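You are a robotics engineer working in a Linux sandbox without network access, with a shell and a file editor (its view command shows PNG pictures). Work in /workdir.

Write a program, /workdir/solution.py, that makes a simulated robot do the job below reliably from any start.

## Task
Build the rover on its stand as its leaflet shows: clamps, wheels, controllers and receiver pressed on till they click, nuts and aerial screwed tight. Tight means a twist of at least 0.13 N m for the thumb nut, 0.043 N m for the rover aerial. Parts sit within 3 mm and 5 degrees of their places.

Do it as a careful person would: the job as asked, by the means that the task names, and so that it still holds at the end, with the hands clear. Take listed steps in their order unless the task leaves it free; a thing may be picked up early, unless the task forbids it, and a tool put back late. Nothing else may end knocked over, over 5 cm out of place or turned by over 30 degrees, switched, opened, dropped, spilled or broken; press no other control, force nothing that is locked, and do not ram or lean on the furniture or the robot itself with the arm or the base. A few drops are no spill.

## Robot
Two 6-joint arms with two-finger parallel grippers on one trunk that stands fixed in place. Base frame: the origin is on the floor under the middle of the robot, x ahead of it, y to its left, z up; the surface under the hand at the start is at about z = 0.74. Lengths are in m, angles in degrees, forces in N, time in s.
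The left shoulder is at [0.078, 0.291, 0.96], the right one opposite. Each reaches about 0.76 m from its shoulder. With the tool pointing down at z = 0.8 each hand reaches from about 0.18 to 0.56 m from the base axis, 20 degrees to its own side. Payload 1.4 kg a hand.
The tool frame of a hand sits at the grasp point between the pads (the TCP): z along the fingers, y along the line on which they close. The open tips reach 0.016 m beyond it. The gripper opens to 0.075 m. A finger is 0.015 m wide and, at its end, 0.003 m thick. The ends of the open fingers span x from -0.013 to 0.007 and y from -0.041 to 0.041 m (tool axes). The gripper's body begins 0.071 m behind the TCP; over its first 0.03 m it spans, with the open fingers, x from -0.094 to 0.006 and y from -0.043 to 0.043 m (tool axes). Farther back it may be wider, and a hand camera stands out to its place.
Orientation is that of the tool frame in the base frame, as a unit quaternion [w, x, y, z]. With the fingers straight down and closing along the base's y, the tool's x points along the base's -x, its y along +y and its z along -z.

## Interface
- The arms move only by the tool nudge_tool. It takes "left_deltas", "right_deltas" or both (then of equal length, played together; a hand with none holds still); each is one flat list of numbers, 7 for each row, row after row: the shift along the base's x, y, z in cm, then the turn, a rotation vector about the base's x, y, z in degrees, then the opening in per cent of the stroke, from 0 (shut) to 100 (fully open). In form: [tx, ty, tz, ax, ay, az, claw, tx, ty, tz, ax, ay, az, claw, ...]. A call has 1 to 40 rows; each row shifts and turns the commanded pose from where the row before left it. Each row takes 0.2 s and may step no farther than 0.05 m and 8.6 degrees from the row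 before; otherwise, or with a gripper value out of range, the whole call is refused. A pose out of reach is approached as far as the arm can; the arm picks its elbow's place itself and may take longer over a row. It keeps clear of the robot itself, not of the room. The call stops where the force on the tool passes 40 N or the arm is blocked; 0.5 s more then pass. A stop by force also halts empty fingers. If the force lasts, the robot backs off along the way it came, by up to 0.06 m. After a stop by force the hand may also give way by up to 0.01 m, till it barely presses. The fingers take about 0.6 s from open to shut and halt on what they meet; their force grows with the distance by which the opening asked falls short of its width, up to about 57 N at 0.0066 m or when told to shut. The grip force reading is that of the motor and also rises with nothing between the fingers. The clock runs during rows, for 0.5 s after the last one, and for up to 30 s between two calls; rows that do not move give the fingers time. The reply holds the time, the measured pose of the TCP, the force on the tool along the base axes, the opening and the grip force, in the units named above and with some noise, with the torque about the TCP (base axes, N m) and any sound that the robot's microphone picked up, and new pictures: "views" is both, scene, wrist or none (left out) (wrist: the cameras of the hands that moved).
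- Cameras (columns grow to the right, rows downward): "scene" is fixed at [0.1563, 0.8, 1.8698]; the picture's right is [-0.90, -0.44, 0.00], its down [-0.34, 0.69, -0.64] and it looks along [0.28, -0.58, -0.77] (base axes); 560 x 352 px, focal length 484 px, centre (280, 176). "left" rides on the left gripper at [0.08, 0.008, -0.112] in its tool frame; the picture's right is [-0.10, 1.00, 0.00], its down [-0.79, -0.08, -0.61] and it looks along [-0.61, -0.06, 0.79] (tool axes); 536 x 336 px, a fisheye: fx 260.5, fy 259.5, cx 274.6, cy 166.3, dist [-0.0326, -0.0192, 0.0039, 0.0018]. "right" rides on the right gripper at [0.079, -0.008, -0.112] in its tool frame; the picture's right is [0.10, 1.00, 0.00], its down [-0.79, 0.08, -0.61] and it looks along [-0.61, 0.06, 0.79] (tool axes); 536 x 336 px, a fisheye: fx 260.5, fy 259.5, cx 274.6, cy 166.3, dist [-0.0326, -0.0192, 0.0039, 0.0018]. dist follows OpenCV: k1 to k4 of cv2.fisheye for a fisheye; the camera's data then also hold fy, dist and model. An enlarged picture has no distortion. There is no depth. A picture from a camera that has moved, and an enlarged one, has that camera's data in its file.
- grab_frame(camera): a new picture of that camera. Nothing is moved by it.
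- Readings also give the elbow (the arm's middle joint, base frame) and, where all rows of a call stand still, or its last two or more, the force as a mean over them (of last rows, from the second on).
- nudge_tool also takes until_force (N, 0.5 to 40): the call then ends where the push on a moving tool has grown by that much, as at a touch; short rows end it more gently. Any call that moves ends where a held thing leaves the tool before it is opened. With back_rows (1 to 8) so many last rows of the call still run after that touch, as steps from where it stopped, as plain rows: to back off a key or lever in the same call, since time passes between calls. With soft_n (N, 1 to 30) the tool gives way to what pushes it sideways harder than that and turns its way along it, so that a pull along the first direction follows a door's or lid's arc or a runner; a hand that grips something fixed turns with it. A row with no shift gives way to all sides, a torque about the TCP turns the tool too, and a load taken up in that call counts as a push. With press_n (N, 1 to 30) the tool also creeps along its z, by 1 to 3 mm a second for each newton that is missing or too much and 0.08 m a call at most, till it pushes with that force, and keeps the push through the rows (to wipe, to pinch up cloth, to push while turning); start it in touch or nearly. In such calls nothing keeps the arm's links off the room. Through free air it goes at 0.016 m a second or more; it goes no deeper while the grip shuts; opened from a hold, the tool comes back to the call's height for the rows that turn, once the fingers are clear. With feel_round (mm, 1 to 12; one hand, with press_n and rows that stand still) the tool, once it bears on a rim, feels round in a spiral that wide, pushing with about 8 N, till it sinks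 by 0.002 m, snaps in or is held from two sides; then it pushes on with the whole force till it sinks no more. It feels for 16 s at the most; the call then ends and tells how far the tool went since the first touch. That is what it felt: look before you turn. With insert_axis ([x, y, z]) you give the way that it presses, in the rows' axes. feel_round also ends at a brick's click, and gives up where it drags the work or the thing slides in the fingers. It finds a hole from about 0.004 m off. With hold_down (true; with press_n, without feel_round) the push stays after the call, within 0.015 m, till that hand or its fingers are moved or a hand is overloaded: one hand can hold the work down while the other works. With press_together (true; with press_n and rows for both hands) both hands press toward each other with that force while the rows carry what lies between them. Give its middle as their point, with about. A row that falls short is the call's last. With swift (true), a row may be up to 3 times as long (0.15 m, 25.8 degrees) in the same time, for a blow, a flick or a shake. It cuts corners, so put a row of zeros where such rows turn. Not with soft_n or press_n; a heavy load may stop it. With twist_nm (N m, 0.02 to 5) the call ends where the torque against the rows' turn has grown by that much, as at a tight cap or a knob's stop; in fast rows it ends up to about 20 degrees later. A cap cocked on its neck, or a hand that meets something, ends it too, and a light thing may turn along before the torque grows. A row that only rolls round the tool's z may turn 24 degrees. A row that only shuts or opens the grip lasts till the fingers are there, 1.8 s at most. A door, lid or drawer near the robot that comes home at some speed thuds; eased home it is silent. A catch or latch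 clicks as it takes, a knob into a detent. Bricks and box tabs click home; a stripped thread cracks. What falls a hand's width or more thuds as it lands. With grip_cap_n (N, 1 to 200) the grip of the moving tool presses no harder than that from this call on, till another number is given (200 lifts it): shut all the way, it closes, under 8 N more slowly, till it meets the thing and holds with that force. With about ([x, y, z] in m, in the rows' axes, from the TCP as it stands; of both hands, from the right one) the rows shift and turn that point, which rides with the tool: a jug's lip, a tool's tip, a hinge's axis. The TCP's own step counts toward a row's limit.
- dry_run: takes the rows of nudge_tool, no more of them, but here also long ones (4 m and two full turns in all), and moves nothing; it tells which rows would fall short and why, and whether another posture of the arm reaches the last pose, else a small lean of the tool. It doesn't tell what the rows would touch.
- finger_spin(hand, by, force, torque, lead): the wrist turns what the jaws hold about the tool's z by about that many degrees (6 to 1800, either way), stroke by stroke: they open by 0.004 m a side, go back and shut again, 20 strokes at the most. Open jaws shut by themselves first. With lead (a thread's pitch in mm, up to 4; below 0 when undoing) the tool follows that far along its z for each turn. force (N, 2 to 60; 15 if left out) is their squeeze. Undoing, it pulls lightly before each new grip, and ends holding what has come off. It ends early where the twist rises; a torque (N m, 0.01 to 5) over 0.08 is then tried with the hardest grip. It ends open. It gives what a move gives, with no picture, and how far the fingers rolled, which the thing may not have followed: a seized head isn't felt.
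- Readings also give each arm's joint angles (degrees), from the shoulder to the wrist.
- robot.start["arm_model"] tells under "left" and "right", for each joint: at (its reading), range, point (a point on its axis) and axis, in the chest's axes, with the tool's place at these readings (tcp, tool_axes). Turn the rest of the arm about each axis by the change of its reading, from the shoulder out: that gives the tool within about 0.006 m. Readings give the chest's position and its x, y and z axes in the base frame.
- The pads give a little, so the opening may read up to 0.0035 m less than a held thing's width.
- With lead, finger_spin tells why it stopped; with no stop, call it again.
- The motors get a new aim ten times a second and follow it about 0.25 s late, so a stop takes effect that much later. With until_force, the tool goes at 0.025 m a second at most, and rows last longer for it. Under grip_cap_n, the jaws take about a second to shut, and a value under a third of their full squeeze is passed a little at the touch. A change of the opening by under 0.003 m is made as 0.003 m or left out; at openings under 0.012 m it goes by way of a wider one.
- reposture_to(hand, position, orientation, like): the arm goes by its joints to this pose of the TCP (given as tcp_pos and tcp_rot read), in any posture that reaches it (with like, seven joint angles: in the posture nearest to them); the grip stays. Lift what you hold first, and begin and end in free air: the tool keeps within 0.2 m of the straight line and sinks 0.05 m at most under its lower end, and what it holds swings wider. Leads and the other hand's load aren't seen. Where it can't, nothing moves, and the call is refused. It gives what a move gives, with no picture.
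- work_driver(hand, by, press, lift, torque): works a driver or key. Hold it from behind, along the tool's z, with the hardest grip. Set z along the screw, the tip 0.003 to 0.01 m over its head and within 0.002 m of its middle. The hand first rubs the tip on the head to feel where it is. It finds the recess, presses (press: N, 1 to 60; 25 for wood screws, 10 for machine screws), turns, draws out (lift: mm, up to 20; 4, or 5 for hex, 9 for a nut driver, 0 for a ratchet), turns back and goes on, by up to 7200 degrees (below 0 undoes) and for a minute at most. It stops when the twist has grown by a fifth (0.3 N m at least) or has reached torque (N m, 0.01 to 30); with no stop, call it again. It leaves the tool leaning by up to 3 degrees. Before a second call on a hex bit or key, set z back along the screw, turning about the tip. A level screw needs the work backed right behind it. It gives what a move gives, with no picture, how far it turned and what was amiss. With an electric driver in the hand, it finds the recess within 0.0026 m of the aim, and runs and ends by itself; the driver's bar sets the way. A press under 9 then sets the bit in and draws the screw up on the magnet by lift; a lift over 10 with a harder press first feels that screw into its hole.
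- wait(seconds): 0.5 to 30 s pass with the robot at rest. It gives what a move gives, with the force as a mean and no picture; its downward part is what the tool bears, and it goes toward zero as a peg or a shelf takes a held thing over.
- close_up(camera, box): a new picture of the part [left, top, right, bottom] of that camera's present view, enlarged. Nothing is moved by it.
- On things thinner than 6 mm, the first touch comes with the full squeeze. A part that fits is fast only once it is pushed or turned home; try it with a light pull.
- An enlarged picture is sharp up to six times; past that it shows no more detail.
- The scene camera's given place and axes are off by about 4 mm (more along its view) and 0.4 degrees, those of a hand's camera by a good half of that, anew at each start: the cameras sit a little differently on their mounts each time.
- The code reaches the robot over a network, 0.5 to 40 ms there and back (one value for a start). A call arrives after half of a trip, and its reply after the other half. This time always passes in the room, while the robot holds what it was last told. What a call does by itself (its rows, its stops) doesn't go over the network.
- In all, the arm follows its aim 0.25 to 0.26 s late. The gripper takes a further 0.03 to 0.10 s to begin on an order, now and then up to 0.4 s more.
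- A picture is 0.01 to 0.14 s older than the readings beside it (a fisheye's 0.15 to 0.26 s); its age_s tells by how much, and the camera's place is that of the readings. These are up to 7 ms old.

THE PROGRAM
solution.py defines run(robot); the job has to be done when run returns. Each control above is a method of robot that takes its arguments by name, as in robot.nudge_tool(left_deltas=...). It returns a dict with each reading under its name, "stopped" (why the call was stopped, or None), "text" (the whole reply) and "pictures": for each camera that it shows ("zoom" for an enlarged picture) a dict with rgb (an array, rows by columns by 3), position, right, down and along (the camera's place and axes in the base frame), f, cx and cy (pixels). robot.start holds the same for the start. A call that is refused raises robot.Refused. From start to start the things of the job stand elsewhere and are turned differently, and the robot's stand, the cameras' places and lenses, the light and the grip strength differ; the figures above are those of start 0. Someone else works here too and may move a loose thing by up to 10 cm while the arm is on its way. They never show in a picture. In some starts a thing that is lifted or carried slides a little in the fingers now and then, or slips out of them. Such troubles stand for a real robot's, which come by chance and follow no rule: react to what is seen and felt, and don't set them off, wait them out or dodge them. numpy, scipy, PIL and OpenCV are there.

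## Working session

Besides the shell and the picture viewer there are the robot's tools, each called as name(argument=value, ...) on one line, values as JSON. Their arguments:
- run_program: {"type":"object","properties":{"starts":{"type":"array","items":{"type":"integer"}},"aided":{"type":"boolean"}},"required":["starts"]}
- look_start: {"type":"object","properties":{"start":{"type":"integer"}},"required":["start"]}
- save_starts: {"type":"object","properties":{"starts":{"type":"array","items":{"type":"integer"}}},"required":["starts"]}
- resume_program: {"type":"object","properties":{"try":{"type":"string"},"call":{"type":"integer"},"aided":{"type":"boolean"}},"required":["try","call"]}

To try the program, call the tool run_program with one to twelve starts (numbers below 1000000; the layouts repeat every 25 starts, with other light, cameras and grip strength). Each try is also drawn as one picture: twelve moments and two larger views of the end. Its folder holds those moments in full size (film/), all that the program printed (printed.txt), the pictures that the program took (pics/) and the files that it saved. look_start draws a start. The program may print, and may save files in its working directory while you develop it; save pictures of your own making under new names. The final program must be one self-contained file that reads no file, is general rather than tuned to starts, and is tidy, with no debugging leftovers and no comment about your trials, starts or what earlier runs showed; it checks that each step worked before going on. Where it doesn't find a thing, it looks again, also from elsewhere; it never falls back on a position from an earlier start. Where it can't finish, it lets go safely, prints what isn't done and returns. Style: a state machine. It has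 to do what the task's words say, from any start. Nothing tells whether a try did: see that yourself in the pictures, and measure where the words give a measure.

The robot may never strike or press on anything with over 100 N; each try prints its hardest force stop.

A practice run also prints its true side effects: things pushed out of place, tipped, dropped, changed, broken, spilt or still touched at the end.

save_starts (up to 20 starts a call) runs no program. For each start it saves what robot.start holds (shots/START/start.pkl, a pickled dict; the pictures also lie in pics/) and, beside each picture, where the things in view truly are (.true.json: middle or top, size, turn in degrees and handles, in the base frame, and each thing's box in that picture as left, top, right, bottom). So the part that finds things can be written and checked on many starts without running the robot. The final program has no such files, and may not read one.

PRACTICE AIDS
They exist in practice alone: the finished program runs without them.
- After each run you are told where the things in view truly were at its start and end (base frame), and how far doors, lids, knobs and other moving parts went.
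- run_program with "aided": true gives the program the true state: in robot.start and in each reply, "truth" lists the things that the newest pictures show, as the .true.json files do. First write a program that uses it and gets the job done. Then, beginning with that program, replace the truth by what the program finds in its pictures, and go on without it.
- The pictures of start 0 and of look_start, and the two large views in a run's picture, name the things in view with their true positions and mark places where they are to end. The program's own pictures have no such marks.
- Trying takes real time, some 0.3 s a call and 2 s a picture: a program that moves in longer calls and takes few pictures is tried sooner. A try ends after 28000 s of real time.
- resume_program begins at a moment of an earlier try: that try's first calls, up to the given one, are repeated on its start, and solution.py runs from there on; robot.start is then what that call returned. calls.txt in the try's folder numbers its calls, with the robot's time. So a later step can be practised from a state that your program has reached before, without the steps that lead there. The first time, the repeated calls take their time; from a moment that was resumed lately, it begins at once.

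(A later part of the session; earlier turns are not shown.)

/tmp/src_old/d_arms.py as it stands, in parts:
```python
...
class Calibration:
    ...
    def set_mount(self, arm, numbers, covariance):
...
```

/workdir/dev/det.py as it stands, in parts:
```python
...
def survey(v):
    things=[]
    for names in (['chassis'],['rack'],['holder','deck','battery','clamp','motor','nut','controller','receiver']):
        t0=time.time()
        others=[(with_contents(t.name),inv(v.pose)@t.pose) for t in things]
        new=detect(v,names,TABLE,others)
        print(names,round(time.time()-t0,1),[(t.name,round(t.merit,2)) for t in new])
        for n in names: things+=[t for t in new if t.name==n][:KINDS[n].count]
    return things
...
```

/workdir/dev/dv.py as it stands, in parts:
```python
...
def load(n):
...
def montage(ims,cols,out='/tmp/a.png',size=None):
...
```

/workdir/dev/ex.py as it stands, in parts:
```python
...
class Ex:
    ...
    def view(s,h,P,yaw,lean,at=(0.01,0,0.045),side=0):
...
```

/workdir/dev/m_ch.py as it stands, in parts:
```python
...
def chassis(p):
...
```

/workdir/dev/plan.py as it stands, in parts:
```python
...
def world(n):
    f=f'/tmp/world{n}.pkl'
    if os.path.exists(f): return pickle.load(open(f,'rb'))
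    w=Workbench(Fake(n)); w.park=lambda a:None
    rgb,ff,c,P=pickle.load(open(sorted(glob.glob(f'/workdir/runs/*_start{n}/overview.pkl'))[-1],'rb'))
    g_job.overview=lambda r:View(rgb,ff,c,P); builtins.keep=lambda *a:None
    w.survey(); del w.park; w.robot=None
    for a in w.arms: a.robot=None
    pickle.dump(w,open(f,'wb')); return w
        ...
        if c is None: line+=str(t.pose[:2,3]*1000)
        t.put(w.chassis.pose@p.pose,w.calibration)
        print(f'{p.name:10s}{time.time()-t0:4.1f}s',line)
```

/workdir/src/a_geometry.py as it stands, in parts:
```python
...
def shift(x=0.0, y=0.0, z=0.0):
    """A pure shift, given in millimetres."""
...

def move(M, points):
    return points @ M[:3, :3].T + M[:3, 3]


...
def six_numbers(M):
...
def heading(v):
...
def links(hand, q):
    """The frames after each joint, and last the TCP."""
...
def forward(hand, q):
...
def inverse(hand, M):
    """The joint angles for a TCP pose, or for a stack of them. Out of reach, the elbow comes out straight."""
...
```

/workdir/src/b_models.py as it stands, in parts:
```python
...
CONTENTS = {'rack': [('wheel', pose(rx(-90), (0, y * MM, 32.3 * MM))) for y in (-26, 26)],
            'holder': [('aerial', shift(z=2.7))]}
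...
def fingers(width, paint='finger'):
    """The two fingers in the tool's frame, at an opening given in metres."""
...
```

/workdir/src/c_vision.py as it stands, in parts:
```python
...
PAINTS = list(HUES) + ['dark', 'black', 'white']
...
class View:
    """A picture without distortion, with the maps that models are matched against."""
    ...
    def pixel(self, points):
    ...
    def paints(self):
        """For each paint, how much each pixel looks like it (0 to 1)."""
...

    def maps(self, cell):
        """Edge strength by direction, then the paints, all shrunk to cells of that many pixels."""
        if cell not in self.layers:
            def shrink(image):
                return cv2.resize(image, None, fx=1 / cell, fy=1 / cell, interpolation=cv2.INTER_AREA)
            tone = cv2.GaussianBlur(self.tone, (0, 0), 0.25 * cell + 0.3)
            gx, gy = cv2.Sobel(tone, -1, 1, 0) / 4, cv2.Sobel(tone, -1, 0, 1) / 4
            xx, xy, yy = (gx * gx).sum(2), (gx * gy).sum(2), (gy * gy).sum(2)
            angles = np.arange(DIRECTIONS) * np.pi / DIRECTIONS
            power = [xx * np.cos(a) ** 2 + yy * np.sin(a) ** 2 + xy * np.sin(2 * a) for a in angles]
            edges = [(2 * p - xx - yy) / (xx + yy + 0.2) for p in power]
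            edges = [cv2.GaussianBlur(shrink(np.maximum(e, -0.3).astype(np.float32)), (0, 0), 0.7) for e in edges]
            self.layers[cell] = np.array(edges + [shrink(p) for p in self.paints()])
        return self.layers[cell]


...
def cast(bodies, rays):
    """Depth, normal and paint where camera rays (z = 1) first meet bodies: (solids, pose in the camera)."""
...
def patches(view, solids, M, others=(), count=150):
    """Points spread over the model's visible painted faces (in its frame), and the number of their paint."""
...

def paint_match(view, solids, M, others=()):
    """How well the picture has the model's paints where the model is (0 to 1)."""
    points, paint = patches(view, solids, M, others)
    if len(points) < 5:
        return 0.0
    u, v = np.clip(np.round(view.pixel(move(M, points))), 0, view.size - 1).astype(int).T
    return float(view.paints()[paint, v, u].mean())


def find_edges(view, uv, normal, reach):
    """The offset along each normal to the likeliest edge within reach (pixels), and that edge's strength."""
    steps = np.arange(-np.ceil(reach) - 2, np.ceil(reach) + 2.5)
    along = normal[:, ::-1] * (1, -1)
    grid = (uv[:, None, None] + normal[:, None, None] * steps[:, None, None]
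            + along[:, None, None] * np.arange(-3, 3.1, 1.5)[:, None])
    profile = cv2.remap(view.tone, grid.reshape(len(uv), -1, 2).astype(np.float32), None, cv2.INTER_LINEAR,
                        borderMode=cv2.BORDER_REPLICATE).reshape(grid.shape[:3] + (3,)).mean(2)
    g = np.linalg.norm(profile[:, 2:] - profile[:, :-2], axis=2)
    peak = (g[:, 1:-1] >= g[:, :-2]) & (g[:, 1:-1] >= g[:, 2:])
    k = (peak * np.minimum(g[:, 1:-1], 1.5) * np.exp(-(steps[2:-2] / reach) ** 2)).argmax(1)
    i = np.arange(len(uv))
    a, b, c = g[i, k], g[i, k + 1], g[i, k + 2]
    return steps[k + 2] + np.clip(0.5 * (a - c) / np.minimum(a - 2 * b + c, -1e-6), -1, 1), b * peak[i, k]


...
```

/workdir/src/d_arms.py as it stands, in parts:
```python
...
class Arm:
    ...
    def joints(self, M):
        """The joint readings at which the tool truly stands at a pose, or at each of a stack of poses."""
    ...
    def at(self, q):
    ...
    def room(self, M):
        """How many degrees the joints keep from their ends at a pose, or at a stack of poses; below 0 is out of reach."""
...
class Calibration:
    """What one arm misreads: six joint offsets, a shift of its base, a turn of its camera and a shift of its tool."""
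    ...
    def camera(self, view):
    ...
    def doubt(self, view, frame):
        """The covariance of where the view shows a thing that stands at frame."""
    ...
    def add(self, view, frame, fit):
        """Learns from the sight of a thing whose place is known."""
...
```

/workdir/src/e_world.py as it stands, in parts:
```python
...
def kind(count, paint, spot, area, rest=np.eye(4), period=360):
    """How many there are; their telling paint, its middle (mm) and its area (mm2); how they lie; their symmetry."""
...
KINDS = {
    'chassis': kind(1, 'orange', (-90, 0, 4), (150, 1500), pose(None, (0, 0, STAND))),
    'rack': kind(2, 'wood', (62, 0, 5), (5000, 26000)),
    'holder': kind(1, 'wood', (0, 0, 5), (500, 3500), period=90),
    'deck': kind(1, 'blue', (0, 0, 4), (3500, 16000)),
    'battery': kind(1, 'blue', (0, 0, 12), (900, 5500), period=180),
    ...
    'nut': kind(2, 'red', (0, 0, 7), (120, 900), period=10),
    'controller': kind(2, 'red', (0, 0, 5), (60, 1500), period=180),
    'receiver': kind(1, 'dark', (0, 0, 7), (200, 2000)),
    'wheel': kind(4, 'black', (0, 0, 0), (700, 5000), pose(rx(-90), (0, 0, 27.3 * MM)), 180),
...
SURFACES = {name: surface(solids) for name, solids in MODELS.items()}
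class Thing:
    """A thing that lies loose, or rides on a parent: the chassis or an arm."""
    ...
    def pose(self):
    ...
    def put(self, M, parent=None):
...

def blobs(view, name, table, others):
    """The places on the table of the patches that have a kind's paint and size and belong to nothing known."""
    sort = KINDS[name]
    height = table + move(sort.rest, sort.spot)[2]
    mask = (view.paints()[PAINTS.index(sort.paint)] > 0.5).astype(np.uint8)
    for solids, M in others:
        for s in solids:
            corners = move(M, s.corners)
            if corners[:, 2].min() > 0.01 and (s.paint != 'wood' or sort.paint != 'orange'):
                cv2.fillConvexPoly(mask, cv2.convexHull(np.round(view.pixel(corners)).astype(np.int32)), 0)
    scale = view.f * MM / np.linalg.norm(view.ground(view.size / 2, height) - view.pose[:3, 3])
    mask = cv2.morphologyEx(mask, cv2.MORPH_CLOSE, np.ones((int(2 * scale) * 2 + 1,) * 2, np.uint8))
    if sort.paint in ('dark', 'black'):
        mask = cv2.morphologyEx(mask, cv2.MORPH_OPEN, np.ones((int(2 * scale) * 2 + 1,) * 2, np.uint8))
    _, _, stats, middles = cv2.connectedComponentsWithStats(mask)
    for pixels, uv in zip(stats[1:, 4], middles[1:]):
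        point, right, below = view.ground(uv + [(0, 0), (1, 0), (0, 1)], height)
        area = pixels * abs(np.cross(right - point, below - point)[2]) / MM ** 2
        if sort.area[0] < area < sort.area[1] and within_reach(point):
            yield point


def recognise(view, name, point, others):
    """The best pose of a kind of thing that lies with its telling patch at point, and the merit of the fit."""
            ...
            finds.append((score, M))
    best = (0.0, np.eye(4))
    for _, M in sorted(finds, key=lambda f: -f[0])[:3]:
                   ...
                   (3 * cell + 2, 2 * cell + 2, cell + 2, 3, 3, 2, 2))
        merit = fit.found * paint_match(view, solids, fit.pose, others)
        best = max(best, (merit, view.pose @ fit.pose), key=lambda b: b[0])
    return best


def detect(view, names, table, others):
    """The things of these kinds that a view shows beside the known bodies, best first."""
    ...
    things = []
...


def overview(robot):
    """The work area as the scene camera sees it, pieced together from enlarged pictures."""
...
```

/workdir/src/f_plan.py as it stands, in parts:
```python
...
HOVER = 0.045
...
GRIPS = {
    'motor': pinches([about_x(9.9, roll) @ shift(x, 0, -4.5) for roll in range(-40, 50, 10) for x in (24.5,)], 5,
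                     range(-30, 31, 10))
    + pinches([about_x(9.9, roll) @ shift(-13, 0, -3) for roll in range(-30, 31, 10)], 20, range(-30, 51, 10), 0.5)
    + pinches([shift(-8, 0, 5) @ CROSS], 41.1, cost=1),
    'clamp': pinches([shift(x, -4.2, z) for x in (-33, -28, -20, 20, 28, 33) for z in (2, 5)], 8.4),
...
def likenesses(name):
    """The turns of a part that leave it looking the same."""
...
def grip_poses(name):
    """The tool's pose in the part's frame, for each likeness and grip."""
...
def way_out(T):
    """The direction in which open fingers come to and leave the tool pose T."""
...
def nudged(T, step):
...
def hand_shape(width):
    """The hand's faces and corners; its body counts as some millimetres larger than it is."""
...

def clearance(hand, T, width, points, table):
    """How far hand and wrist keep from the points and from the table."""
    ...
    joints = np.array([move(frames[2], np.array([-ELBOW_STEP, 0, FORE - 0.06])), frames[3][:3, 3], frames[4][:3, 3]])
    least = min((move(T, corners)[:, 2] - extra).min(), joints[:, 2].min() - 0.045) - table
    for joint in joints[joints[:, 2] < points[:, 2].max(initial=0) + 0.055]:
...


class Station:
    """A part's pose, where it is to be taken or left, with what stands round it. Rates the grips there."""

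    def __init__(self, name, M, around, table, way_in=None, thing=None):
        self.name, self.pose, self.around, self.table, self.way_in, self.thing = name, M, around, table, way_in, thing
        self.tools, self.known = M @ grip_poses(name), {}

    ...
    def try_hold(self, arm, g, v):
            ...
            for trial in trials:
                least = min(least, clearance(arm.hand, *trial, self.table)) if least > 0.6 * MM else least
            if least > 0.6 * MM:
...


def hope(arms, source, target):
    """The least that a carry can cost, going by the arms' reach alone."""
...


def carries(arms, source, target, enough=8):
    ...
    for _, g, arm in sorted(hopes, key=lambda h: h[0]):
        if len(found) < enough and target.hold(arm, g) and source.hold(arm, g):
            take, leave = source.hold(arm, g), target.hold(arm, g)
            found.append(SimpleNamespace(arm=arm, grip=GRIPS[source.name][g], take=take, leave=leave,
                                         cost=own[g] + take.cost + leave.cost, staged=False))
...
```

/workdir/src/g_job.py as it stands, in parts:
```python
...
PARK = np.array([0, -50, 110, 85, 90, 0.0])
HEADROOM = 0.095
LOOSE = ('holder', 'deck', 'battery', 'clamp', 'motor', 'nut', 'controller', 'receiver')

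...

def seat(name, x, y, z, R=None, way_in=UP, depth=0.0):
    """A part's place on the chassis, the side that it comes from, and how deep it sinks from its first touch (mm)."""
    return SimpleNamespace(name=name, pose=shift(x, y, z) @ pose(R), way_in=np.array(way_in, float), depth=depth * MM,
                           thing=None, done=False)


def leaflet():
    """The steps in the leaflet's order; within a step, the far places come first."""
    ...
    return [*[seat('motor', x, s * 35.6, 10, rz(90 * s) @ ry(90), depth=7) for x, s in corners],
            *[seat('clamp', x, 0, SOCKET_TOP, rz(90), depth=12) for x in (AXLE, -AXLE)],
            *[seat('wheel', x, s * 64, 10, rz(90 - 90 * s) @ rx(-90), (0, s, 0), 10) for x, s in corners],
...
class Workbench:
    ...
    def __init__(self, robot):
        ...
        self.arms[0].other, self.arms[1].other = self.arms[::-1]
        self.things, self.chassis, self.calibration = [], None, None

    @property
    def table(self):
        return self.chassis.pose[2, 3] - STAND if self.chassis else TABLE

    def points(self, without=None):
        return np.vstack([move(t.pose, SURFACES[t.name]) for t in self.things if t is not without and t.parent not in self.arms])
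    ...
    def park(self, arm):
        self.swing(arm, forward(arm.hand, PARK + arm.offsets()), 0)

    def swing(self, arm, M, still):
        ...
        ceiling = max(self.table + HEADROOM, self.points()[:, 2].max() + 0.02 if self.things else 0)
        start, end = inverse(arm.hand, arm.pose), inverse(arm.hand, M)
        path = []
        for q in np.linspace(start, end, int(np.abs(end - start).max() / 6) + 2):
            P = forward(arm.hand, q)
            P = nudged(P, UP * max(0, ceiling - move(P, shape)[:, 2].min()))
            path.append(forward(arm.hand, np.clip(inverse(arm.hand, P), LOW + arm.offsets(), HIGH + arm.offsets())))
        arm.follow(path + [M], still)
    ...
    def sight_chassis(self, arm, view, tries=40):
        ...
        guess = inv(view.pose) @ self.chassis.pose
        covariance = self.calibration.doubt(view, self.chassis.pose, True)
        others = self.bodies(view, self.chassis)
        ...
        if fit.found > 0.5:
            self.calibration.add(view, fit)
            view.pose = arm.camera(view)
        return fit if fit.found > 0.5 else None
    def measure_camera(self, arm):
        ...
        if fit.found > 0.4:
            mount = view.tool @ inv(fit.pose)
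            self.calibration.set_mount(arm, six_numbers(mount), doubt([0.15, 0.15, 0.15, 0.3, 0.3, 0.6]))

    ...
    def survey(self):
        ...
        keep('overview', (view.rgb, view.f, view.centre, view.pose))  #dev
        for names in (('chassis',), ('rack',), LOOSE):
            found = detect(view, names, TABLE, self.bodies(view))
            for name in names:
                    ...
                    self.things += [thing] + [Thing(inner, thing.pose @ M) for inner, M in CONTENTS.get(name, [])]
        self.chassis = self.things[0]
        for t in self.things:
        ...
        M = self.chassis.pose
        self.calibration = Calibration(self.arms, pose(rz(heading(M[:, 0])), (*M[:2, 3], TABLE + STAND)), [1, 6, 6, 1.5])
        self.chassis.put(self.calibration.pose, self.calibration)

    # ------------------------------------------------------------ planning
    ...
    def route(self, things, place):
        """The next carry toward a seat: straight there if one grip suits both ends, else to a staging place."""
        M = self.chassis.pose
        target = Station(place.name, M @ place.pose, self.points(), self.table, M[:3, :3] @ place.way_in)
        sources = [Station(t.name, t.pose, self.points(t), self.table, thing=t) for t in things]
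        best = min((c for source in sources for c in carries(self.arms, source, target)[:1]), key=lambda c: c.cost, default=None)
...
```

```bash
cd /workdir
python - <<'EOF'
s=open('src/g_job.py').read()
s=s.replace("self.things, self.chassis, self.calibration = [], None, None","self.things, self.chassis = [], None")
s=s.replace("forward(arm.hand, PARK + arm.offsets())","arm.at(PARK)")
s=s.replace("start, end = inverse(arm.hand, arm.pose), inverse(arm.hand, M)","start, end = arm.q, arm.joints(M)")
s=s.replace("P = forward(arm.hand, q)\n","P = arm.at(q)\n")
s=s.replace("forward(arm.hand, np.clip(inverse(arm.hand, P), LOW + arm.offsets(), HIGH + arm.offsets()))","arm.at(np.clip(arm.joints(P), LOW, HIGH))")
s=s.replace("self.calibration.doubt(view, self.chassis.pose, True)","arm.calibration.doubt(view, self.chassis.pose)")
s=s.replace("self.calibration.add(view, fit)\n            view.pose = arm.camera(view)","arm.calibration.add(view, self.chassis.pose, fit)\n            view.pose = arm.calibration.camera(view)")
s=s.replace('''            mount = view.tool @ inv(fit.pose)
            self.calibration.set_mount(arm, six_numbers(mount), doubt([0.15, 0.15, 0.15, 0.3, 0.3, 0.6]))''','''            tip = np.array([0, 0, 0.01])
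            arm.calibration.camera_shift = tip - move(inv(view.tool) @ fit.pose, tip)''')
s=s.replace('''        self.calibration = Calibration(self.arms, pose(rz(heading(M[:, 0])), (*M[:2, 3], TABLE + STAND)), [1, 6, 6, 1.5])
        self.chassis.put(self.calibration.pose, self.calibration)
''','''        self.chassis.put(pose(rz(heading(M[:, 0])), (*M[:2, 3], TABLE + STAND)))
''')
s=s.replace('''    @property
    def table(self):
        return self.chassis.pose[2, 3] - STAND if self.chassis else TABLE

''','').replace("self.table","TABLE")
s=s.replace(", self.points(), TABLE, ",", self.points(), ").replace(", self.points(t), TABLE, ",", self.points(t), ").replace("P, around, TABLE, UP","P, around, UP").replace("stage.pose, around, TABLE)","stage.pose, around)")
open('src/g_job.py','w').write(s)
s=open('src/f_plan.py').read()
s=s.replace("points, table):","points):").replace("- 0.045) - table","- 0.045) - TABLE").replace("around, table, way_in","around, way_in").replace("self.around, self.table, self.way_in","self.around, self.way_in").replace("*trial, self.table)","*trial)")
open('src/f_plan.py','w').write(s)
s=open('src/e_world.py').read()
s=s.replace("def blobs(view, name, table, others):","def blobs(view, name, others):").replace("height = table +","height = TABLE +").replace("names, table, others","names, others").replace("blobs(view, name, table, others)","blobs(view, name, others)")
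open('src/e_world.py','w').write(s)
s=open('src/g_job.py').read()
s=s.replace("detect(view, names, TABLE, ","detect(view, names, ")
open('src/g_job.py','w').write(s)
EOF
sed -i 's/,w.calibration)/,w.chassis)/' dev/plan.py; sed -i 's/detect(v,names,TABLE,others)/detect(v,names,others)/' dev/det.py; rm /tmp/world*.pkl
cat > dev/why.py <<'EOF'
from plan import *
def parts(hand,T,width,pts):
    normals,offsets,corners,extra=hand_shape(round(width,3)); local=move(inv(T),pts)
    d=(local@normals.T-offsets).reshape(len(local),-1,6).max(2); i,k=np.unravel_index(d.argmin(),d.shape)
    return d[i,k]*1000,k,pts[i],(move(T,corners)[:,2]-extra).min()*1000-740
def explain(w,name,p,gs,v=0):
    C=w.chassis.pose; st=Station(name,C@p.pose,w.points(),C[:3,:3]@p.way_in); pts=w.points()
    for g in gs:
        for v in range(len(st.tools)):
            T=st.tools[v,g]
            if T[2,2]>0.1: continue
            d,k,pt,tab=parts('left',T,GRIPS[name][g].width+0.003,pts)
            print(g,v,'z',T[:3,2],'y',T[:3,1],'room',[round(a.room(T)) for a in w.arms],'clear %.1f'%d,k,move(inv(C),pt)*1000,'tab %.0f'%tab)
if __name__=='__main__':
    w=world(10); L=leaflet()
    explain(w,'motor',L[0],[g for g in range(126) if g//14 in(0,2,6,8) and (g%14)//2 in (3,4)])
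EOF
cd dev; python why.py | cut -c1-170
```

```text
6 0 z [ 0.64  0.01 -0.77] y [-0.77 -0.01 -0.64] room [3, 21] clear 1.5 4 [42.82 52.07 15.6 ] tab 35
6 1 z [-0.77 -0.01 -0.64] y [-0.64 -0.01  0.77] room [-35, -34] clear 1.5 1 [88.   52.07 13.37] tab 34
7 0 z [ 0.64  0.01 -0.77] y [0.77 0.01 0.64] room [10, 6] clear -2.4 0 [47.71 49.3  15.6 ] tab 35
7 1 z [-0.77 -0.01 -0.64] y [ 0.64  0.01 -0.77] room [-34, -36] clear -2.5 4 [83.27 49.3  15.6 ] tab 34
8 0 z [ 0.63  0.18 -0.75] y [-0.77 -0.01 -0.64] room [-2, 39] clear -0.5 3 [45.27 52.07 15.6 ] tab 35
8 1 z [-0.76  0.16 -0.63] y [-0.64 -0.01  0.77] room [-38, -32] clear -1.8 1 [85.63 52.07 15.6 ] tab 34
9 0 z [ 0.64 -0.17 -0.75] y [0.77 0.01 0.64] room [34, 1] clear -1.9 0 [47.71 52.07 15.6 ] tab 35
9 1 z [-0.75 -0.18 -0.63] y [ 0.64  0.01 -0.77] room [-32, -38] clear -2.3 3 [78.53 49.3  15.6 ] tab 34
34 0 z [ 0.34  0.   -0.94] y [-0.94 -0.01 -0.34] room [-8, -8] clear 2.0 3 [50.16 52.07 15.6 ] tab 36
34 1 z [-0.94 -0.01 -0.34] y [-0.34 -0.    0.94] room [-51, -50] clear 1.5 1 [88.   52.07  4.46] tab 24
35 0 z [ 0.34  0.   -0.94] y [0.94 0.01 0.34] room [-8, -8] clear -1.9 0 [52.61 49.3  15.6 ] tab 36
35 1 z [-0.94 -0.01 -0.34] y [ 0.34  0.   -0.94] room [-50, -51] clear -4.0 4 [88.   49.3  11.14] tab 24
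36 0 z [ 0.33  0.18 -0.93] y [-0.94 -0.01 -0.34] room [-8, -8] clear 0.5 3 [50.16 52.07 15.6 ] tab 36
36 1 z [-0.93  0.16 -0.34] y [-0.34 -0.    0.94] room [-52, -49] clear -2.6 1 [88.   52.07 11.14] tab 24
37 0 z [ 0.34 -0.17 -0.93] y [0.94 0.01 0.34] room [-8, -8] clear -1.5 0 [52.61 52.07 15.6 ] tab 36
37 1 z [-0.92 -0.18 -0.34] y [ 0.34  0.   -0.94] room [-49, -52] clear -4.1 4 [88.   49.3  11.14] tab 24
90 0 z [-0.34 -0.   -0.94] y [-0.94 -0.01  0.34] room [-12, -11] clear 2.0 3 [57.5  52.07  6.69] tab 36
90 3 z [ 0.94  0.01 -0.34] y [-0.34 -0.   -0.94] room [15, 35] clear -3.4 6 [-25.9  55.1   4.7] tab 24
91 0 z [-0.34 -0.   -0.94] y [ 0.94  0.01 -0.34] room [-11, -12] clear -2.1 3 [71.43 49.3  15.6 ] tab 36
91 3 z [ 0.94  0.01 -0.34] y [0.34 0.   0.94] room [33, 16] clear -19.8 6 [-39.    0.   16.6] tab 24
92 0 z [-0.34  0.17 -0.93] y [-0.94 -0.01  0.34] room [-16, -8] clear 0.6 0 [73.8  52.07 15.6 ] tab 36
92 3 z [ 0.92  0.18 -0.34] y [-0.34 -0.   -0.94] room [11, 37] clear -19.2 6 [-40.37  52.07  15.6 ] tab 24
93 0 z [-0.33 -0.18 -0.93] y [ 0.94  0.01 -0.34] room [-8, -16] clear -1.7 3 [71.43 52.07 15.6 ] tab 36
93 3 z [ 0.93 -0.16 -0.34] y [0.34 0.   0.94] room [36, 13] clear -20.0 6 [-45.32   1.77  37.28] tab 24
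118 0 z [-0.64 -0.01 -0.77] y [-0.77 -0.01  0.64] room [-27, -27] clear 1.5 1 [83.27 52.07 15.6 ] tab 35
118 3 z [ 0.77  0.01 -0.64] y [-0.64 -0.01 -0.77] room [6, 37] clear 1.5 4 [35.48 52.07 15.6 ] tab 34
119 0 z [-0.64 -0.01 -0.77] y [ 0.77  0.01 -0.64] room [-26, -28] clear -2.6 3 [76.17 49.3  15.6 ] tab 35
119 3 z [ 0.77  0.01 -0.64] y [0.64 0.01 0.77] room [33, 8] clear -8.8 6 [-42.05   0.    44.9 ] tab 34
120 0 z [-0.64  0.17 -0.75] y [-0.77 -0.01  0.64] room [-30, -24] clear -0.4 0 [78.53 52.07 15.6 ] tab 35
120 3 z [ 0.75  0.18 -0.63] y [-0.64 -0.01 -0.77] room [1, 39] clear -1.9 4 [40.37 52.07 15.6 ] tab 34
121 0 z [-0.63 -0.18 -0.75] y [ 0.77  0.01 -0.64] room [-23, -30] clear -2.2 3 [76.17 52.07 15.6 ] tab 35
121 3 z [ 0.76 -0.16 -0.63] y [0.64 0.01 0.77] room [38, 3] clear -8.8 6 [-42.05   0.    44.9 ] tab 34
```

```bash
cd /workdir; python - <<'EOF'
s=open('src/f_plan.py').read()
a=s.index("def clearance("); b=s.index("def hope(")
s=s[:a]+'''def clearance(T, width, points):
    """How far the hand keeps from the points and from the table."""
    normals, offsets, corners, extra = hand_shape(round(width, 3))
    least = (move(T, corners)[:, 2] - extra).min() - TABLE
    local = move(inv(T), points)
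    local = local[(np.abs(local[:, 1]) < corners[:, 1].max() + 0.005) & (local[:, 2] < 0.022)]
    return min(least, (local @ normals.T - offsets).reshape(len(local), len(offsets) // 6, 6).max(2).min(initial=1))


def wrist_clear(arm, T, points):
    frames = links(arm.hand, inverse(arm.hand, T))
    joints = np.array([move(frames[2], np.array([-ELBOW_STEP, 0, FORE - 0.06])), frames[3][:3, 3], frames[4][:3, 3]])
    low = joints[joints[:, 2] < points[:, 2].max(initial=0) + 0.047]
    return joints[:, 2].min() > TABLE + 0.047 and all(np.linalg.norm(points - j, axis=1).min() > 0.047 for j in low)


class Station:
    """A part's pose, where it is to be taken or left (along way_in), with what stands round it. Rates the grips there."""

    def __init__(self, name, M, around, way_in=None, thing=None, early=0.0):
        self.name, self.pose, self.around, self.way_in, self.thing = name, M, around, way_in, thing
        self.tools, self.known = nudged(M @ grip_poses(name), UP * early), {}
        self.own = move(nudged(M, UP * early), SURFACES[name])

    def strain(self, arm):
        """For each likeness and grip, a cost that grows near the ends of the arm's reach; beyond them it is infinite."""
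        if arm not in self.known:
            T = self.tools
            room = np.minimum(arm.room(T), arm.room(nudged(T, HOVER * way_out(T))) + 1)
            lowest = (T[..., 2, :3] @ hand_shape(0.01)[2].T - hand_shape(0.01)[3]).min(-1) + T[..., 2, 3]
            self.known[arm] = np.where((room > 1) & (lowest > TABLE), 1.5 * np.exp(-np.abs(room) / 8), np.inf)
        return self.known[arm]

    def space(self, v, g):
        """The widest opening that there is room for, and the cost of how tight it is; or None."""
        if (v, g) not in self.known:
            T, width = self.tools[v, g], GRIPS[self.name][g].width
            around = self.around[np.abs(self.around - T[:3, 3] + 0.09 * T[:3, 2]).max(1) < 0.15]
            points, self.known[v, g] = np.vstack([around, self.own]), None
            shut = [(nudged(T, d * (UP if self.way_in is None else self.way_in)), width, around) for d in (0, 0.012)]
            for slack, cost in ((7, 0), (4, 0.3), (2.5, 0.8)) if self.way_in is None else ((3, 0), (1.5, 0.3)):
                opening, least = min(width + 2 * slack * MM, STROKE), 2.5 * MM
                for trial in shut + [(nudged(T, d * way_out(T)), opening, points) for d in (0, 0.01, 0.025, HOVER)]:
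                    least = min(least, clearance(*trial)) if least > 0.6 * MM else least
                if least > 0.6 * MM:
                    self.known[v, g] = opening, cost + 0.5 * (2.5 - least / MM)
                    break
        return self.known[v, g]

    def hold(self, arm, g):
        """The best way for the arm to have grip g here, or None."""
        strain = self.strain(arm)[:, g]
        for v in np.argsort(strain)[:min(np.isfinite(strain).sum(), 10)]:
            if self.space(v, g) and wrist_clear(arm, self.tools[v, g], self.around):
                opening, cost = self.space(v, g)
                return SimpleNamespace(station=self, tool=self.tools[v, g], part=self.pose @ likenesses(self.name)[v],
                                       opening=opening, cost=cost + strain[v])
        return None


'''+s[b:]
s=s.replace('''        if len(found) < enough and target.hold(arm, g) and source.hold(arm, g):
            take, leave = source.hold(arm, g), target.hold(arm, g)
''','''        leave = len(found) < enough and target.hold(arm, g)
        take = leave and source.hold(arm, g)
        if take:
''')
s=s.replace("shift(x, 0, -4.5) for roll in range(-40, 50, 10) for x in (24.5,)]","shift(25, 0, -3.2) for roll in range(-40, 50, 10)]")
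open('src/f_plan.py','w').write(s)
s=open('src/g_job.py').read()
s=s.replace("M[:3, :3] @ place.way_in)","M[:3, :3] @ place.way_in, early=place.early)")
s=s.replace("way_in=UP, depth=0.0):","way_in=UP, depth=0.0, early=0.0):").replace("thing=None, done=False)","early=early * MM, thing=None, done=False)").replace("rz(90), depth=12)","rz(90), depth=12, early=8.5)")
open('src/g_job.py','w').write(s)
EOF
cd dev; sed -i 's/C\[:3,:3\]@p.way_in)/C[:3,:3]@p.way_in,early=p.early)/' why.py; python plan.py 3 4 10 | grep -v "^wheel\|^nut\|^aerial"
```

```text
start 3 [543.9   35.81]
motor      0.8s  | l w5 lean 20 az 172 c0.2 > lean 20 az  -0 c0.3
motor      0.8s  | l w5 lean 30 az -88 c0.0 > lean 30 az -90 c0.9
motor      1.0s  | r w5 lean 28 az 125 c0.4 > lean 71 az  21 c0.9
motor      0.9s  | l w5 lean 40 az -29 c1.1 > lean 50 az  -0 c0.5
clamp      0.4s  | l w8 lean 15 az-141 c0.2 > lean 90 az  15 c1.5
battery    1.4s  | r w35 lean 30 az  91 c0.0 > lean 30 az  -0 c0.4
deck       2.0s  | r w52 lean 15 az -64 c0.4 > lean 15 az  60 c0.4 STAGE | l w52 lean 25 az-120 c0.4 > lean 25 az  -0 c0.0
controller 0.8s  | r w27 lean 35 az  55 c0.1 > lean 35 az  -0 c0.6
controller 4.3s  NONE[474.19 124.86]
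receiver   1.2s  | l w34 lean  5 az 171 c0.0 > lean  5 az-110 c0.1 STAGE | l w34 lean 40 az-110 c0.1 > lean 40 az  -0 c0.9
start 4 [554.    19.21]
motor      1.3s  | l w5 lean 20 az 178 c0.5 > lean 20 az   0 c0.4
motor      1.2s  | l w5 lean 30 az -73 c0.0 > lean 30 az -90 c0.9
motor      0.9s  | r w5 lean 20 az  -6 c0.5 > lean 20 az   0 c1.0
motor      0.5s  | l w5 lean 50 az -26 c1.4 > lean 40 az   0 c0.6
clamp      0.3s  | r w8 lean  5 az -90 c0.0 > lean 90 az  -5 c1.2
clamp      5.1s  NONE[721.4  422.22]
battery    0.2s  | l w35 lean 35 az -31 c0.0 > lean 35 az   0 c0.2
deck       1.4s  | r w52 lean 20 az  -7 c0.5 > lean 20 az 100 c0.4 STAGE | l w52 lean 30 az -80 c0.4 > lean 30 az   0 c0.0
controller 0.3s  | r w27 lean 35 az  29 c0.1 > lean 35 az   0 c0.6
controller 0.1s  | r w27 lean 35 az  16 c0.9 > lean 35 az   0 c0.8
receiver   0.7s  | l w34 lean 15 az  45 c0.0 > lean 15 az -90 c0.0 STAGE | r w34 lean 45 az  90 c0.0 > lean 45 az   0 c1.4
start 10 [560.96 -65.93]
motor      1.1s  | r w5 lean 28 az  44 c0.1 > lean 71 az -20 c0.9
motor      1.2s  | r w5 lean 22 az 130 c0.1 > lean 22 az -27 c1.1
motor      0.6s  | r w5 lean 22 az 126 c0.7 > lean 22 az -27 c0.6
motor      0.2s  | r w5 lean 50 az  39 c1.2 > lean 40 az   1 c0.6
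clamp      5.7s  NONE[ 690.22 -142.95]
clamp      0.1s  | l w8 lean 15 az-113 c0.2 > lean 90 az  16 c0.4
battery    0.3s  NONE[773.29 200.53]
deck       0.2s  | r w52 lean 30 az  11 c0.4 > lean 30 az   1 c0.0
receiver   2.2s  NONE[ 496.37 -103.96]
```

```bash
cd /workdir/dev; cat > why2.py <<'EOF'
from why import *
def show(w,T,width,load=None,eye=(-0.25,-0.3,0.25),size=500):
    C=w.chassis.pose; e=T[:3,3]+np.array(eye); z=(T[:3,3]-0.04*T[:3,2]-e); z/=np.linalg.norm(z); x=np.cross(z,UP); x/=np.linalg.norm(x); P=pose(np.c_[x,np.cross(z,x),z],e)
    v=View(np.zeros((size,size+1,3),np.uint8)+200,size*1.5,(size/2,size/2),P)
    bodies=[(t.solids,inv(P)@t.pose) for t in w.things]+[(fingers(width)+PALM,inv(P)@T)]+([(MODELS[load[0]],inv(P)@load[1])] if load else [])
    g=np.stack(np.meshgrid(np.arange(size),np.arange(size)),-1).reshape(-1,2); d,n,p=cast(bodies,v.ray(g))
    col={'dark':(90,90,100),'finger':(60,160,60),'orange':(255,140,0),'red':(220,30,30),'brass':(200,180,60),'wood':(210,170,110),'blue':(50,90,200),'steel':(200,200,210),'black':(40,40,40),'yellow':(240,220,0),'':(230,230,230),'white':(255,255,255),'hole':(0,0,0)}
    im=np.array([col[k] for k in p])*np.where(d<9,0.6+0.4*np.abs(n@np.array([.3,.6,.74])),1)[:,None]
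    return im.reshape(size,size,3).astype(np.uint8)
def build(w,upto):
    L=leaflet()
    for p in L[:upto]:
        ts=[t for t in w.things if t.name==p.name and t.parent is None]
        if ts: ts[0].put(w.chassis.pose@p.pose,w.chassis)
    return L
if __name__=='__main__':
    w=world(3); L=build(w,4)
    c=w.route([t for t in w.things if t.name=='clamp'],L[4]); T=c.leave.tool; print(inv(w.chassis.pose)@T)
    montage([show(w,T,c.grip.width,('clamp',nudged(c.leave.part,UP*.0085)),e,400) for e in ((-.2,-.3,.25),(0.01,0,.45),(0.05,-.4,0.02))],3)
EOF
python why2.py
```

```text
[[ 0.26 -0.   -0.97  0.08]
 [-0.97  0.   -0.26  0.04]
 [ 0.    1.   -0.    0.03]
 [ 0.    0.    0.    1.  ]]
```

View /tmp/a.png

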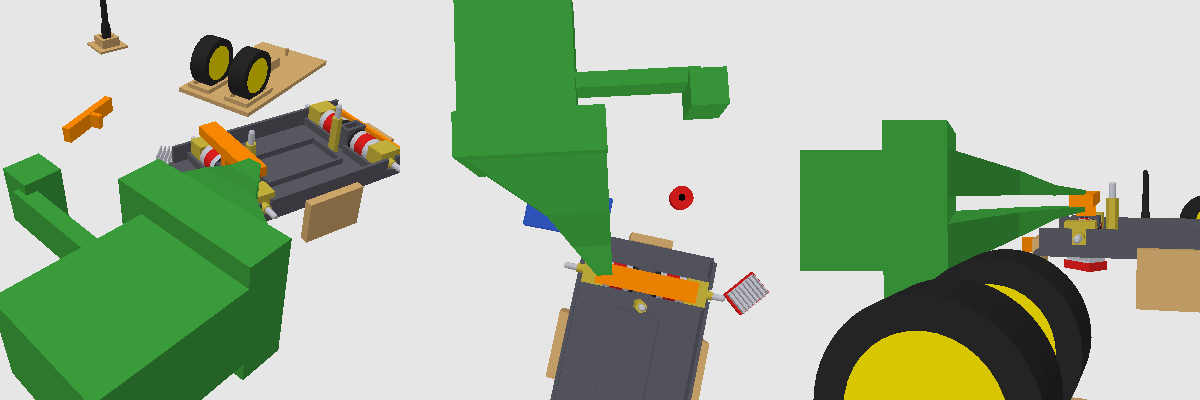

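```bash
cd /workdir; python - <<'EOF'
s=open('src/c_vision.py').read()
a=s.index("def paint_match("); b=s.index("def find_edges(")
s=s[:a]+'''def paint_match(view, solids, M, others=()):
    """How well the picture has the model's paints where the model is (0 to 1); small patches count extra."""
    points, paint = patches(view, solids, M, others, 400)
    if len(points) < 5:
        return 0.0
    u, v = np.clip(np.round(view.pixel(move(M, points))), 0, view.size - 1).astype(int).T
    return float(np.average(view.paints()[paint, v, u], weights=np.bincount(paint)[paint] ** -0.6))


'''+s[b:]
s=s.replace('''    def maps(self, cell):''','''    def busy(self):
        """Where the picture is not the bare table."""
        if 'busy' not in self.layers:
            small = cv2.resize(self.rgb, None, fx=0.125, fy=0.125, interpolation=cv2.INTER_AREA)
            ground = cv2.resize(cv2.medianBlur(small, 21), tuple(self.size)).astype(np.float32) + 5
            ratio = (self.smooth + 5) / ground
            self.layers['busy'] = (ratio.max(2) > 1.2) | (ratio.min(2) < 0.66) | (np.ptp(ratio, axis=2) > 0.17)
        return self.layers['busy']

    def maps(self, cell):''')
open('src/c_vision.py','w').write(s)
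s=open('src/e_world.py').read()
s=s.replace("'controller': kind(2, 'red', (0, 0, 5), (60, 1500), period=180),","'controller': kind(2, 'any', (0, 0, 8), (300, 2400), period=180),")
s=s.replace("'receiver': kind(1, 'dark', (0, 0, 7), (200, 2000)),","'receiver': kind(1, 'any', (0, 0, 7), (300, 2400)),")
s=s.replace("mask = (view.paints()[PAINTS.index(sort.paint)] > 0.5).astype(np.uint8)","mask = (view.busy() if sort.paint == 'any' else view.paints()[PAINTS.index(sort.paint)] > 0.5).astype(np.uint8)")
s=s.replace("if sort.paint in ('dark', 'black'):","if sort.paint in ('any', 'black'):")
s=s.replace('''        merit = fit.found * paint_match(view, solids, fit.pose, others)
''','''        shown = len(patches(view, solids, fit.pose, others)[1]) / max(len(patches(view, solids, fit.pose)[1]), 1)
        merit = fit.found * paint_match(view, solids, fit.pose, others) * min(1.0, 0.4 + shown)
''')
a=s.index("def detect("); b=s.index("def overview(")
s=s[:a]+'''def overlap(one, two):
    """Whether two things would stand in each other."""
    if np.linalg.norm(one.pose[:2, 3] - two.pose[:2, 3]) > 0.2 or 'rack' in (one.name, two.name):
        return False
    a, b = (cv2.convexHull(move(t.pose, SURFACES[t.name][::3])[:, :2].astype(np.float32)) for t in (one, two))
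    return cv2.intersectConvexConvex(a, b)[0] > 0.4 * min(cv2.contourArea(a), cv2.contourArea(b))


def detect(view, names, known, others):
    """The things of these kinds that a view shows beside the known ones, best first; others may hide them."""
    finds = [Thing(name, *recognise(view, name, point, others)) for name in names for point in blobs(view, name, others)]
    things = []
    for thing in sorted(finds, key=lambda t: -t.merit):
        wanted = sum(t.name == thing.name for t in known + things) < KINDS[thing.name].count
        if wanted and thing.merit > 0.28 and not any(overlap(thing, t) for t in known + things):
            things.append(thing)
    return things


'''+s[b:]
s=s.replace("best = (0.0, np.eye(4))","best = (np.eye(4), 0.0)").replace("best = max(best, (merit, view.pose @ fit.pose), key=lambda b: b[0])","best = max(best, (view.pose @ fit.pose, merit), key=lambda b: b[1])")
open('src/e_world.py','w').write(s)
s=open('src/g_job.py').read()
a=s.index("            found = detect(view"); b=s.index("        self.chassis = self.things[0]")
s=s[:a]+'''            for thing in detect(view, names, self.things, self.bodies(view)):
                self.things += [thing] + [Thing(inner, thing.pose @ M) for inner, M in CONTENTS.get(thing.name, [])]
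'''+s[b:]
s=s.replace("LOOSE = ('holder', 'deck', 'battery', 'clamp', 'motor', 'nut', 'controller', 'receiver')","SEARCH_ORDER = (('chassis',), ('rack',), ('holder', 'deck', 'battery'), ('clamp', 'motor', 'nut', 'controller', 'receiver'))")
s=s.replace("for names in (('chassis',), ('rack',), LOOSE):","for names in SEARCH_ORDER:")
open('src/g_job.py','w').write(s)
EOF
cat > dev/det.py <<'EOF'
from plan import *
NAME={'gear motor':'motor','rover battery':'battery','rover deck':'deck','motor clamp':'clamp','thumb nut':'nut','rover wheel':'wheel','motor controller':'controller'}
for n in sys.argv[1:]:
    n=int(n); t0=time.time()
    if os.path.exists(f'/tmp/world{n}.pkl'): os.remove(f'/tmp/world{n}.pkl')
    w=world(n); T=json.load(open(f'/workdir/shots/{n}/pics/000_scene.true.json'))['things']
    miss=[k for k in KINDS if sum(t.name==k for t in w.things)!=KINDS[k].count]
    bad=[]
    for t in T:
        c=[x for x in w.things if x.name==NAME[t['name']]]
        x=min(c,key=lambda x:np.linalg.norm(x.pose[:2,3]-t['centre'][:2]),default=None)
        if x is None or np.linalg.norm(x.pose[:2,3]-t['centre'][:2])>0.025: bad.append((t['name'],t['centre']))
        elif x.name in('controller','battery'):
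            d=(heading(x.pose[:,0])-t['yaw']-90+90)%180-90
            if abs(d)>8: bad.append((x.name,'yaw',round(d)))
    print(n,round(time.time()-t0),'s yaw',round(heading(w.chassis.pose[:,0])),'miss',miss,'bad',bad,' '.join(f'{t.name[:4]}{t.merit:.2f}' for t in w.things if 0<t.merit<0.6))
EOF
cd dev; python det.py 3 4 5 8 9 10
```

```text
3 12 s yaw 180 miss ['clamp', 'controller'] bad [('motor clamp', [0.579, -0.237, 0.753]), ('controller', 'yaw', 89), ('motor controller', [0.48, 0.115, 0.748])] chas0.57 rack0.51
4 13 s yaw -180 miss [] bad [('controller', 'yaw', 89), ('motor controller', [0.659, -0.18, 0.748])] rack0.50 hold0.59 cont0.60 nut0.57 nut0.57 cont0.49
5 9 s yaw 0 miss ['controller', 'receiver'] bad [('controller', 'yaw', 89), ('motor controller', [0.589, -0.268, 0.748])] hold0.55 nut0.60 nut0.60
8 10 s yaw 0 miss [] bad [('rover deck', [0.452, -0.57, 0.747]), ('controller', 'yaw', 87), ('controller', 'yaw', 88)] hold0.59 cont0.50 cont0.46
9 11 s yaw 180 miss ['controller'] bad [('motor controller', [0.734, 0.074, 0.748]), ('controller', 'yaw', 86)] rack0.57 hold0.60 cont0.37
10 10 s yaw 1 miss ['controller'] bad [('motor controller', [0.387, -0.135, 0.748]), ('motor controller', [0.449, -0.176, 0.748])] hold0.55 moto0.55 nut0.51
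```

```bash
cd /workdir/dev; cat > d2.py <<'EOF'
from plan import *
ims=[]
for n in (3,4,9):
    w=world(n); v=View(*pickle.load(open(sorted(glob.glob(f'/workdir/runs/*_start{n}/overview.pkl'))[-1],'rb')))
    print([ (p[:2]*1000).round() for p in blobs(v,'chassis',[])])
    for F in (np.eye(4),pose(rz(180))):
        M=inv(v.pose)@w.chassis.pose@F; pts,paint=patches(v,MODELS['chassis'],M,(),1500); u,vv=np.round(v.pixel(move(M,pts))).astype(int).T
        hsv=cv2.cvtColor(v.smooth/v.grey.astype(np.float32),cv2.COLOR_RGB2HSV)
        print(n,{PAINTS[k]:(int((paint==k).sum()),round(float(v.paints()[k,vv,u][paint==k].mean()),2),np.median(hsv[vv,u][paint==k],0).round(2).tolist()) for k in set(paint)})
    ims.append(np.dstack([v.busy()*255,v.paints()[1]*255,v.paints()[0]*255]).astype(np.uint8))
montage(ims,3,size=620)
EOF
python d2.py
```

```text
[array([636.,  41.]), array([511., 443.])]
3 {'orange': (61, 0.21, [121.91000366210938, 0.07000000029802322, 0.6600000262260437]), 'wood': (323, 0.96, [31.959999084472656, 0.44999998807907104, 0.6000000238418579]), 'brass': (60, 0.71, [43.689998626708984, 0.5600000023841858, 0.3199999928474426]), 'dark': (1821, 0.93, [223.49000549316406, 0.11999999731779099, 0.46000000834465027])}
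3 {'orange': (60, 0.92, [23.850000381469727, 0.7099999785423279, 1.100000023841858]), 'wood': (333, 0.97, [31.920000076293945, 0.44999998807907104, 0.6000000238418579]), 'brass': (56, 0.79, [43.790000915527344, 0.5899999737739563, 0.3199999928474426]), 'dark': (1805, 0.96, [223.58999633789062, 0.11999999731779099, 0.44999998807907104])}
[array([ 322., -168.]), array([648.,  25.]), array([468., 483.])]
4 {'orange': (55, 0.15, [210.72999572753906, 0.10000000149011612, 0.5400000214576721]), 'wood': (364, 1.0, [31.520000457763672, 0.46000000834465027, 0.6100000143051147]), 'brass': (72, 0.69, [42.65999984741211, 0.5699999928474426, 0.3199999928474426]), 'dark': (1822, 0.95, [225.27000427246094, 0.12999999523162842, 0.4099999964237213])}
4 {'orange': (54, 0.94, [23.709999084472656, 0.7200000286102295, 1.2300000190734863]), 'wood': (369, 0.98, [31.5, 0.4699999988079071, 0.6100000143051147]), 'brass': (84, 0.64, [42.63999938964844, 0.3700000047683716, 0.33000001311302185]), 'dark': (1782, 0.98, [225.4499969482422, 0.11999999731779099, 0.4000000059604645])}
[array([ 694., -125.]), array([ 435., -295.]), array([590., -63.]), array([636., 312.]), array([419., 210.])]
9 {'orange': (56, 0.13, [208.27999877929688, 0.09000000357627869, 0.6399999856948853]), 'wood': (224, 0.98, [31.25, 0.4399999976158142, 0.6499999761581421]), 'brass': (38, 0.71, [43.279998779296875, 0.5199999809265137, 0.3199999928474426]), 'dark': (1714, 0.9, [223.16000366210938, 0.10999999940395355, 0.5400000214576721])}
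9 {'orange': (60, 1.0, [24.68000030517578, 0.6399999856948853, 1.2799999713897705]), 'wood': (228, 0.98, [31.350000381469727, 0.4399999976158142, 0.6399999856948853]), 'brass': (42, 0.79, [43.45000076293945, 0.44999998807907104, 0.3199999928474426]), 'dark': (1678, 0.94, [223.30999755859375, 0.10999999940395355, 0.5400000214576721])}
```

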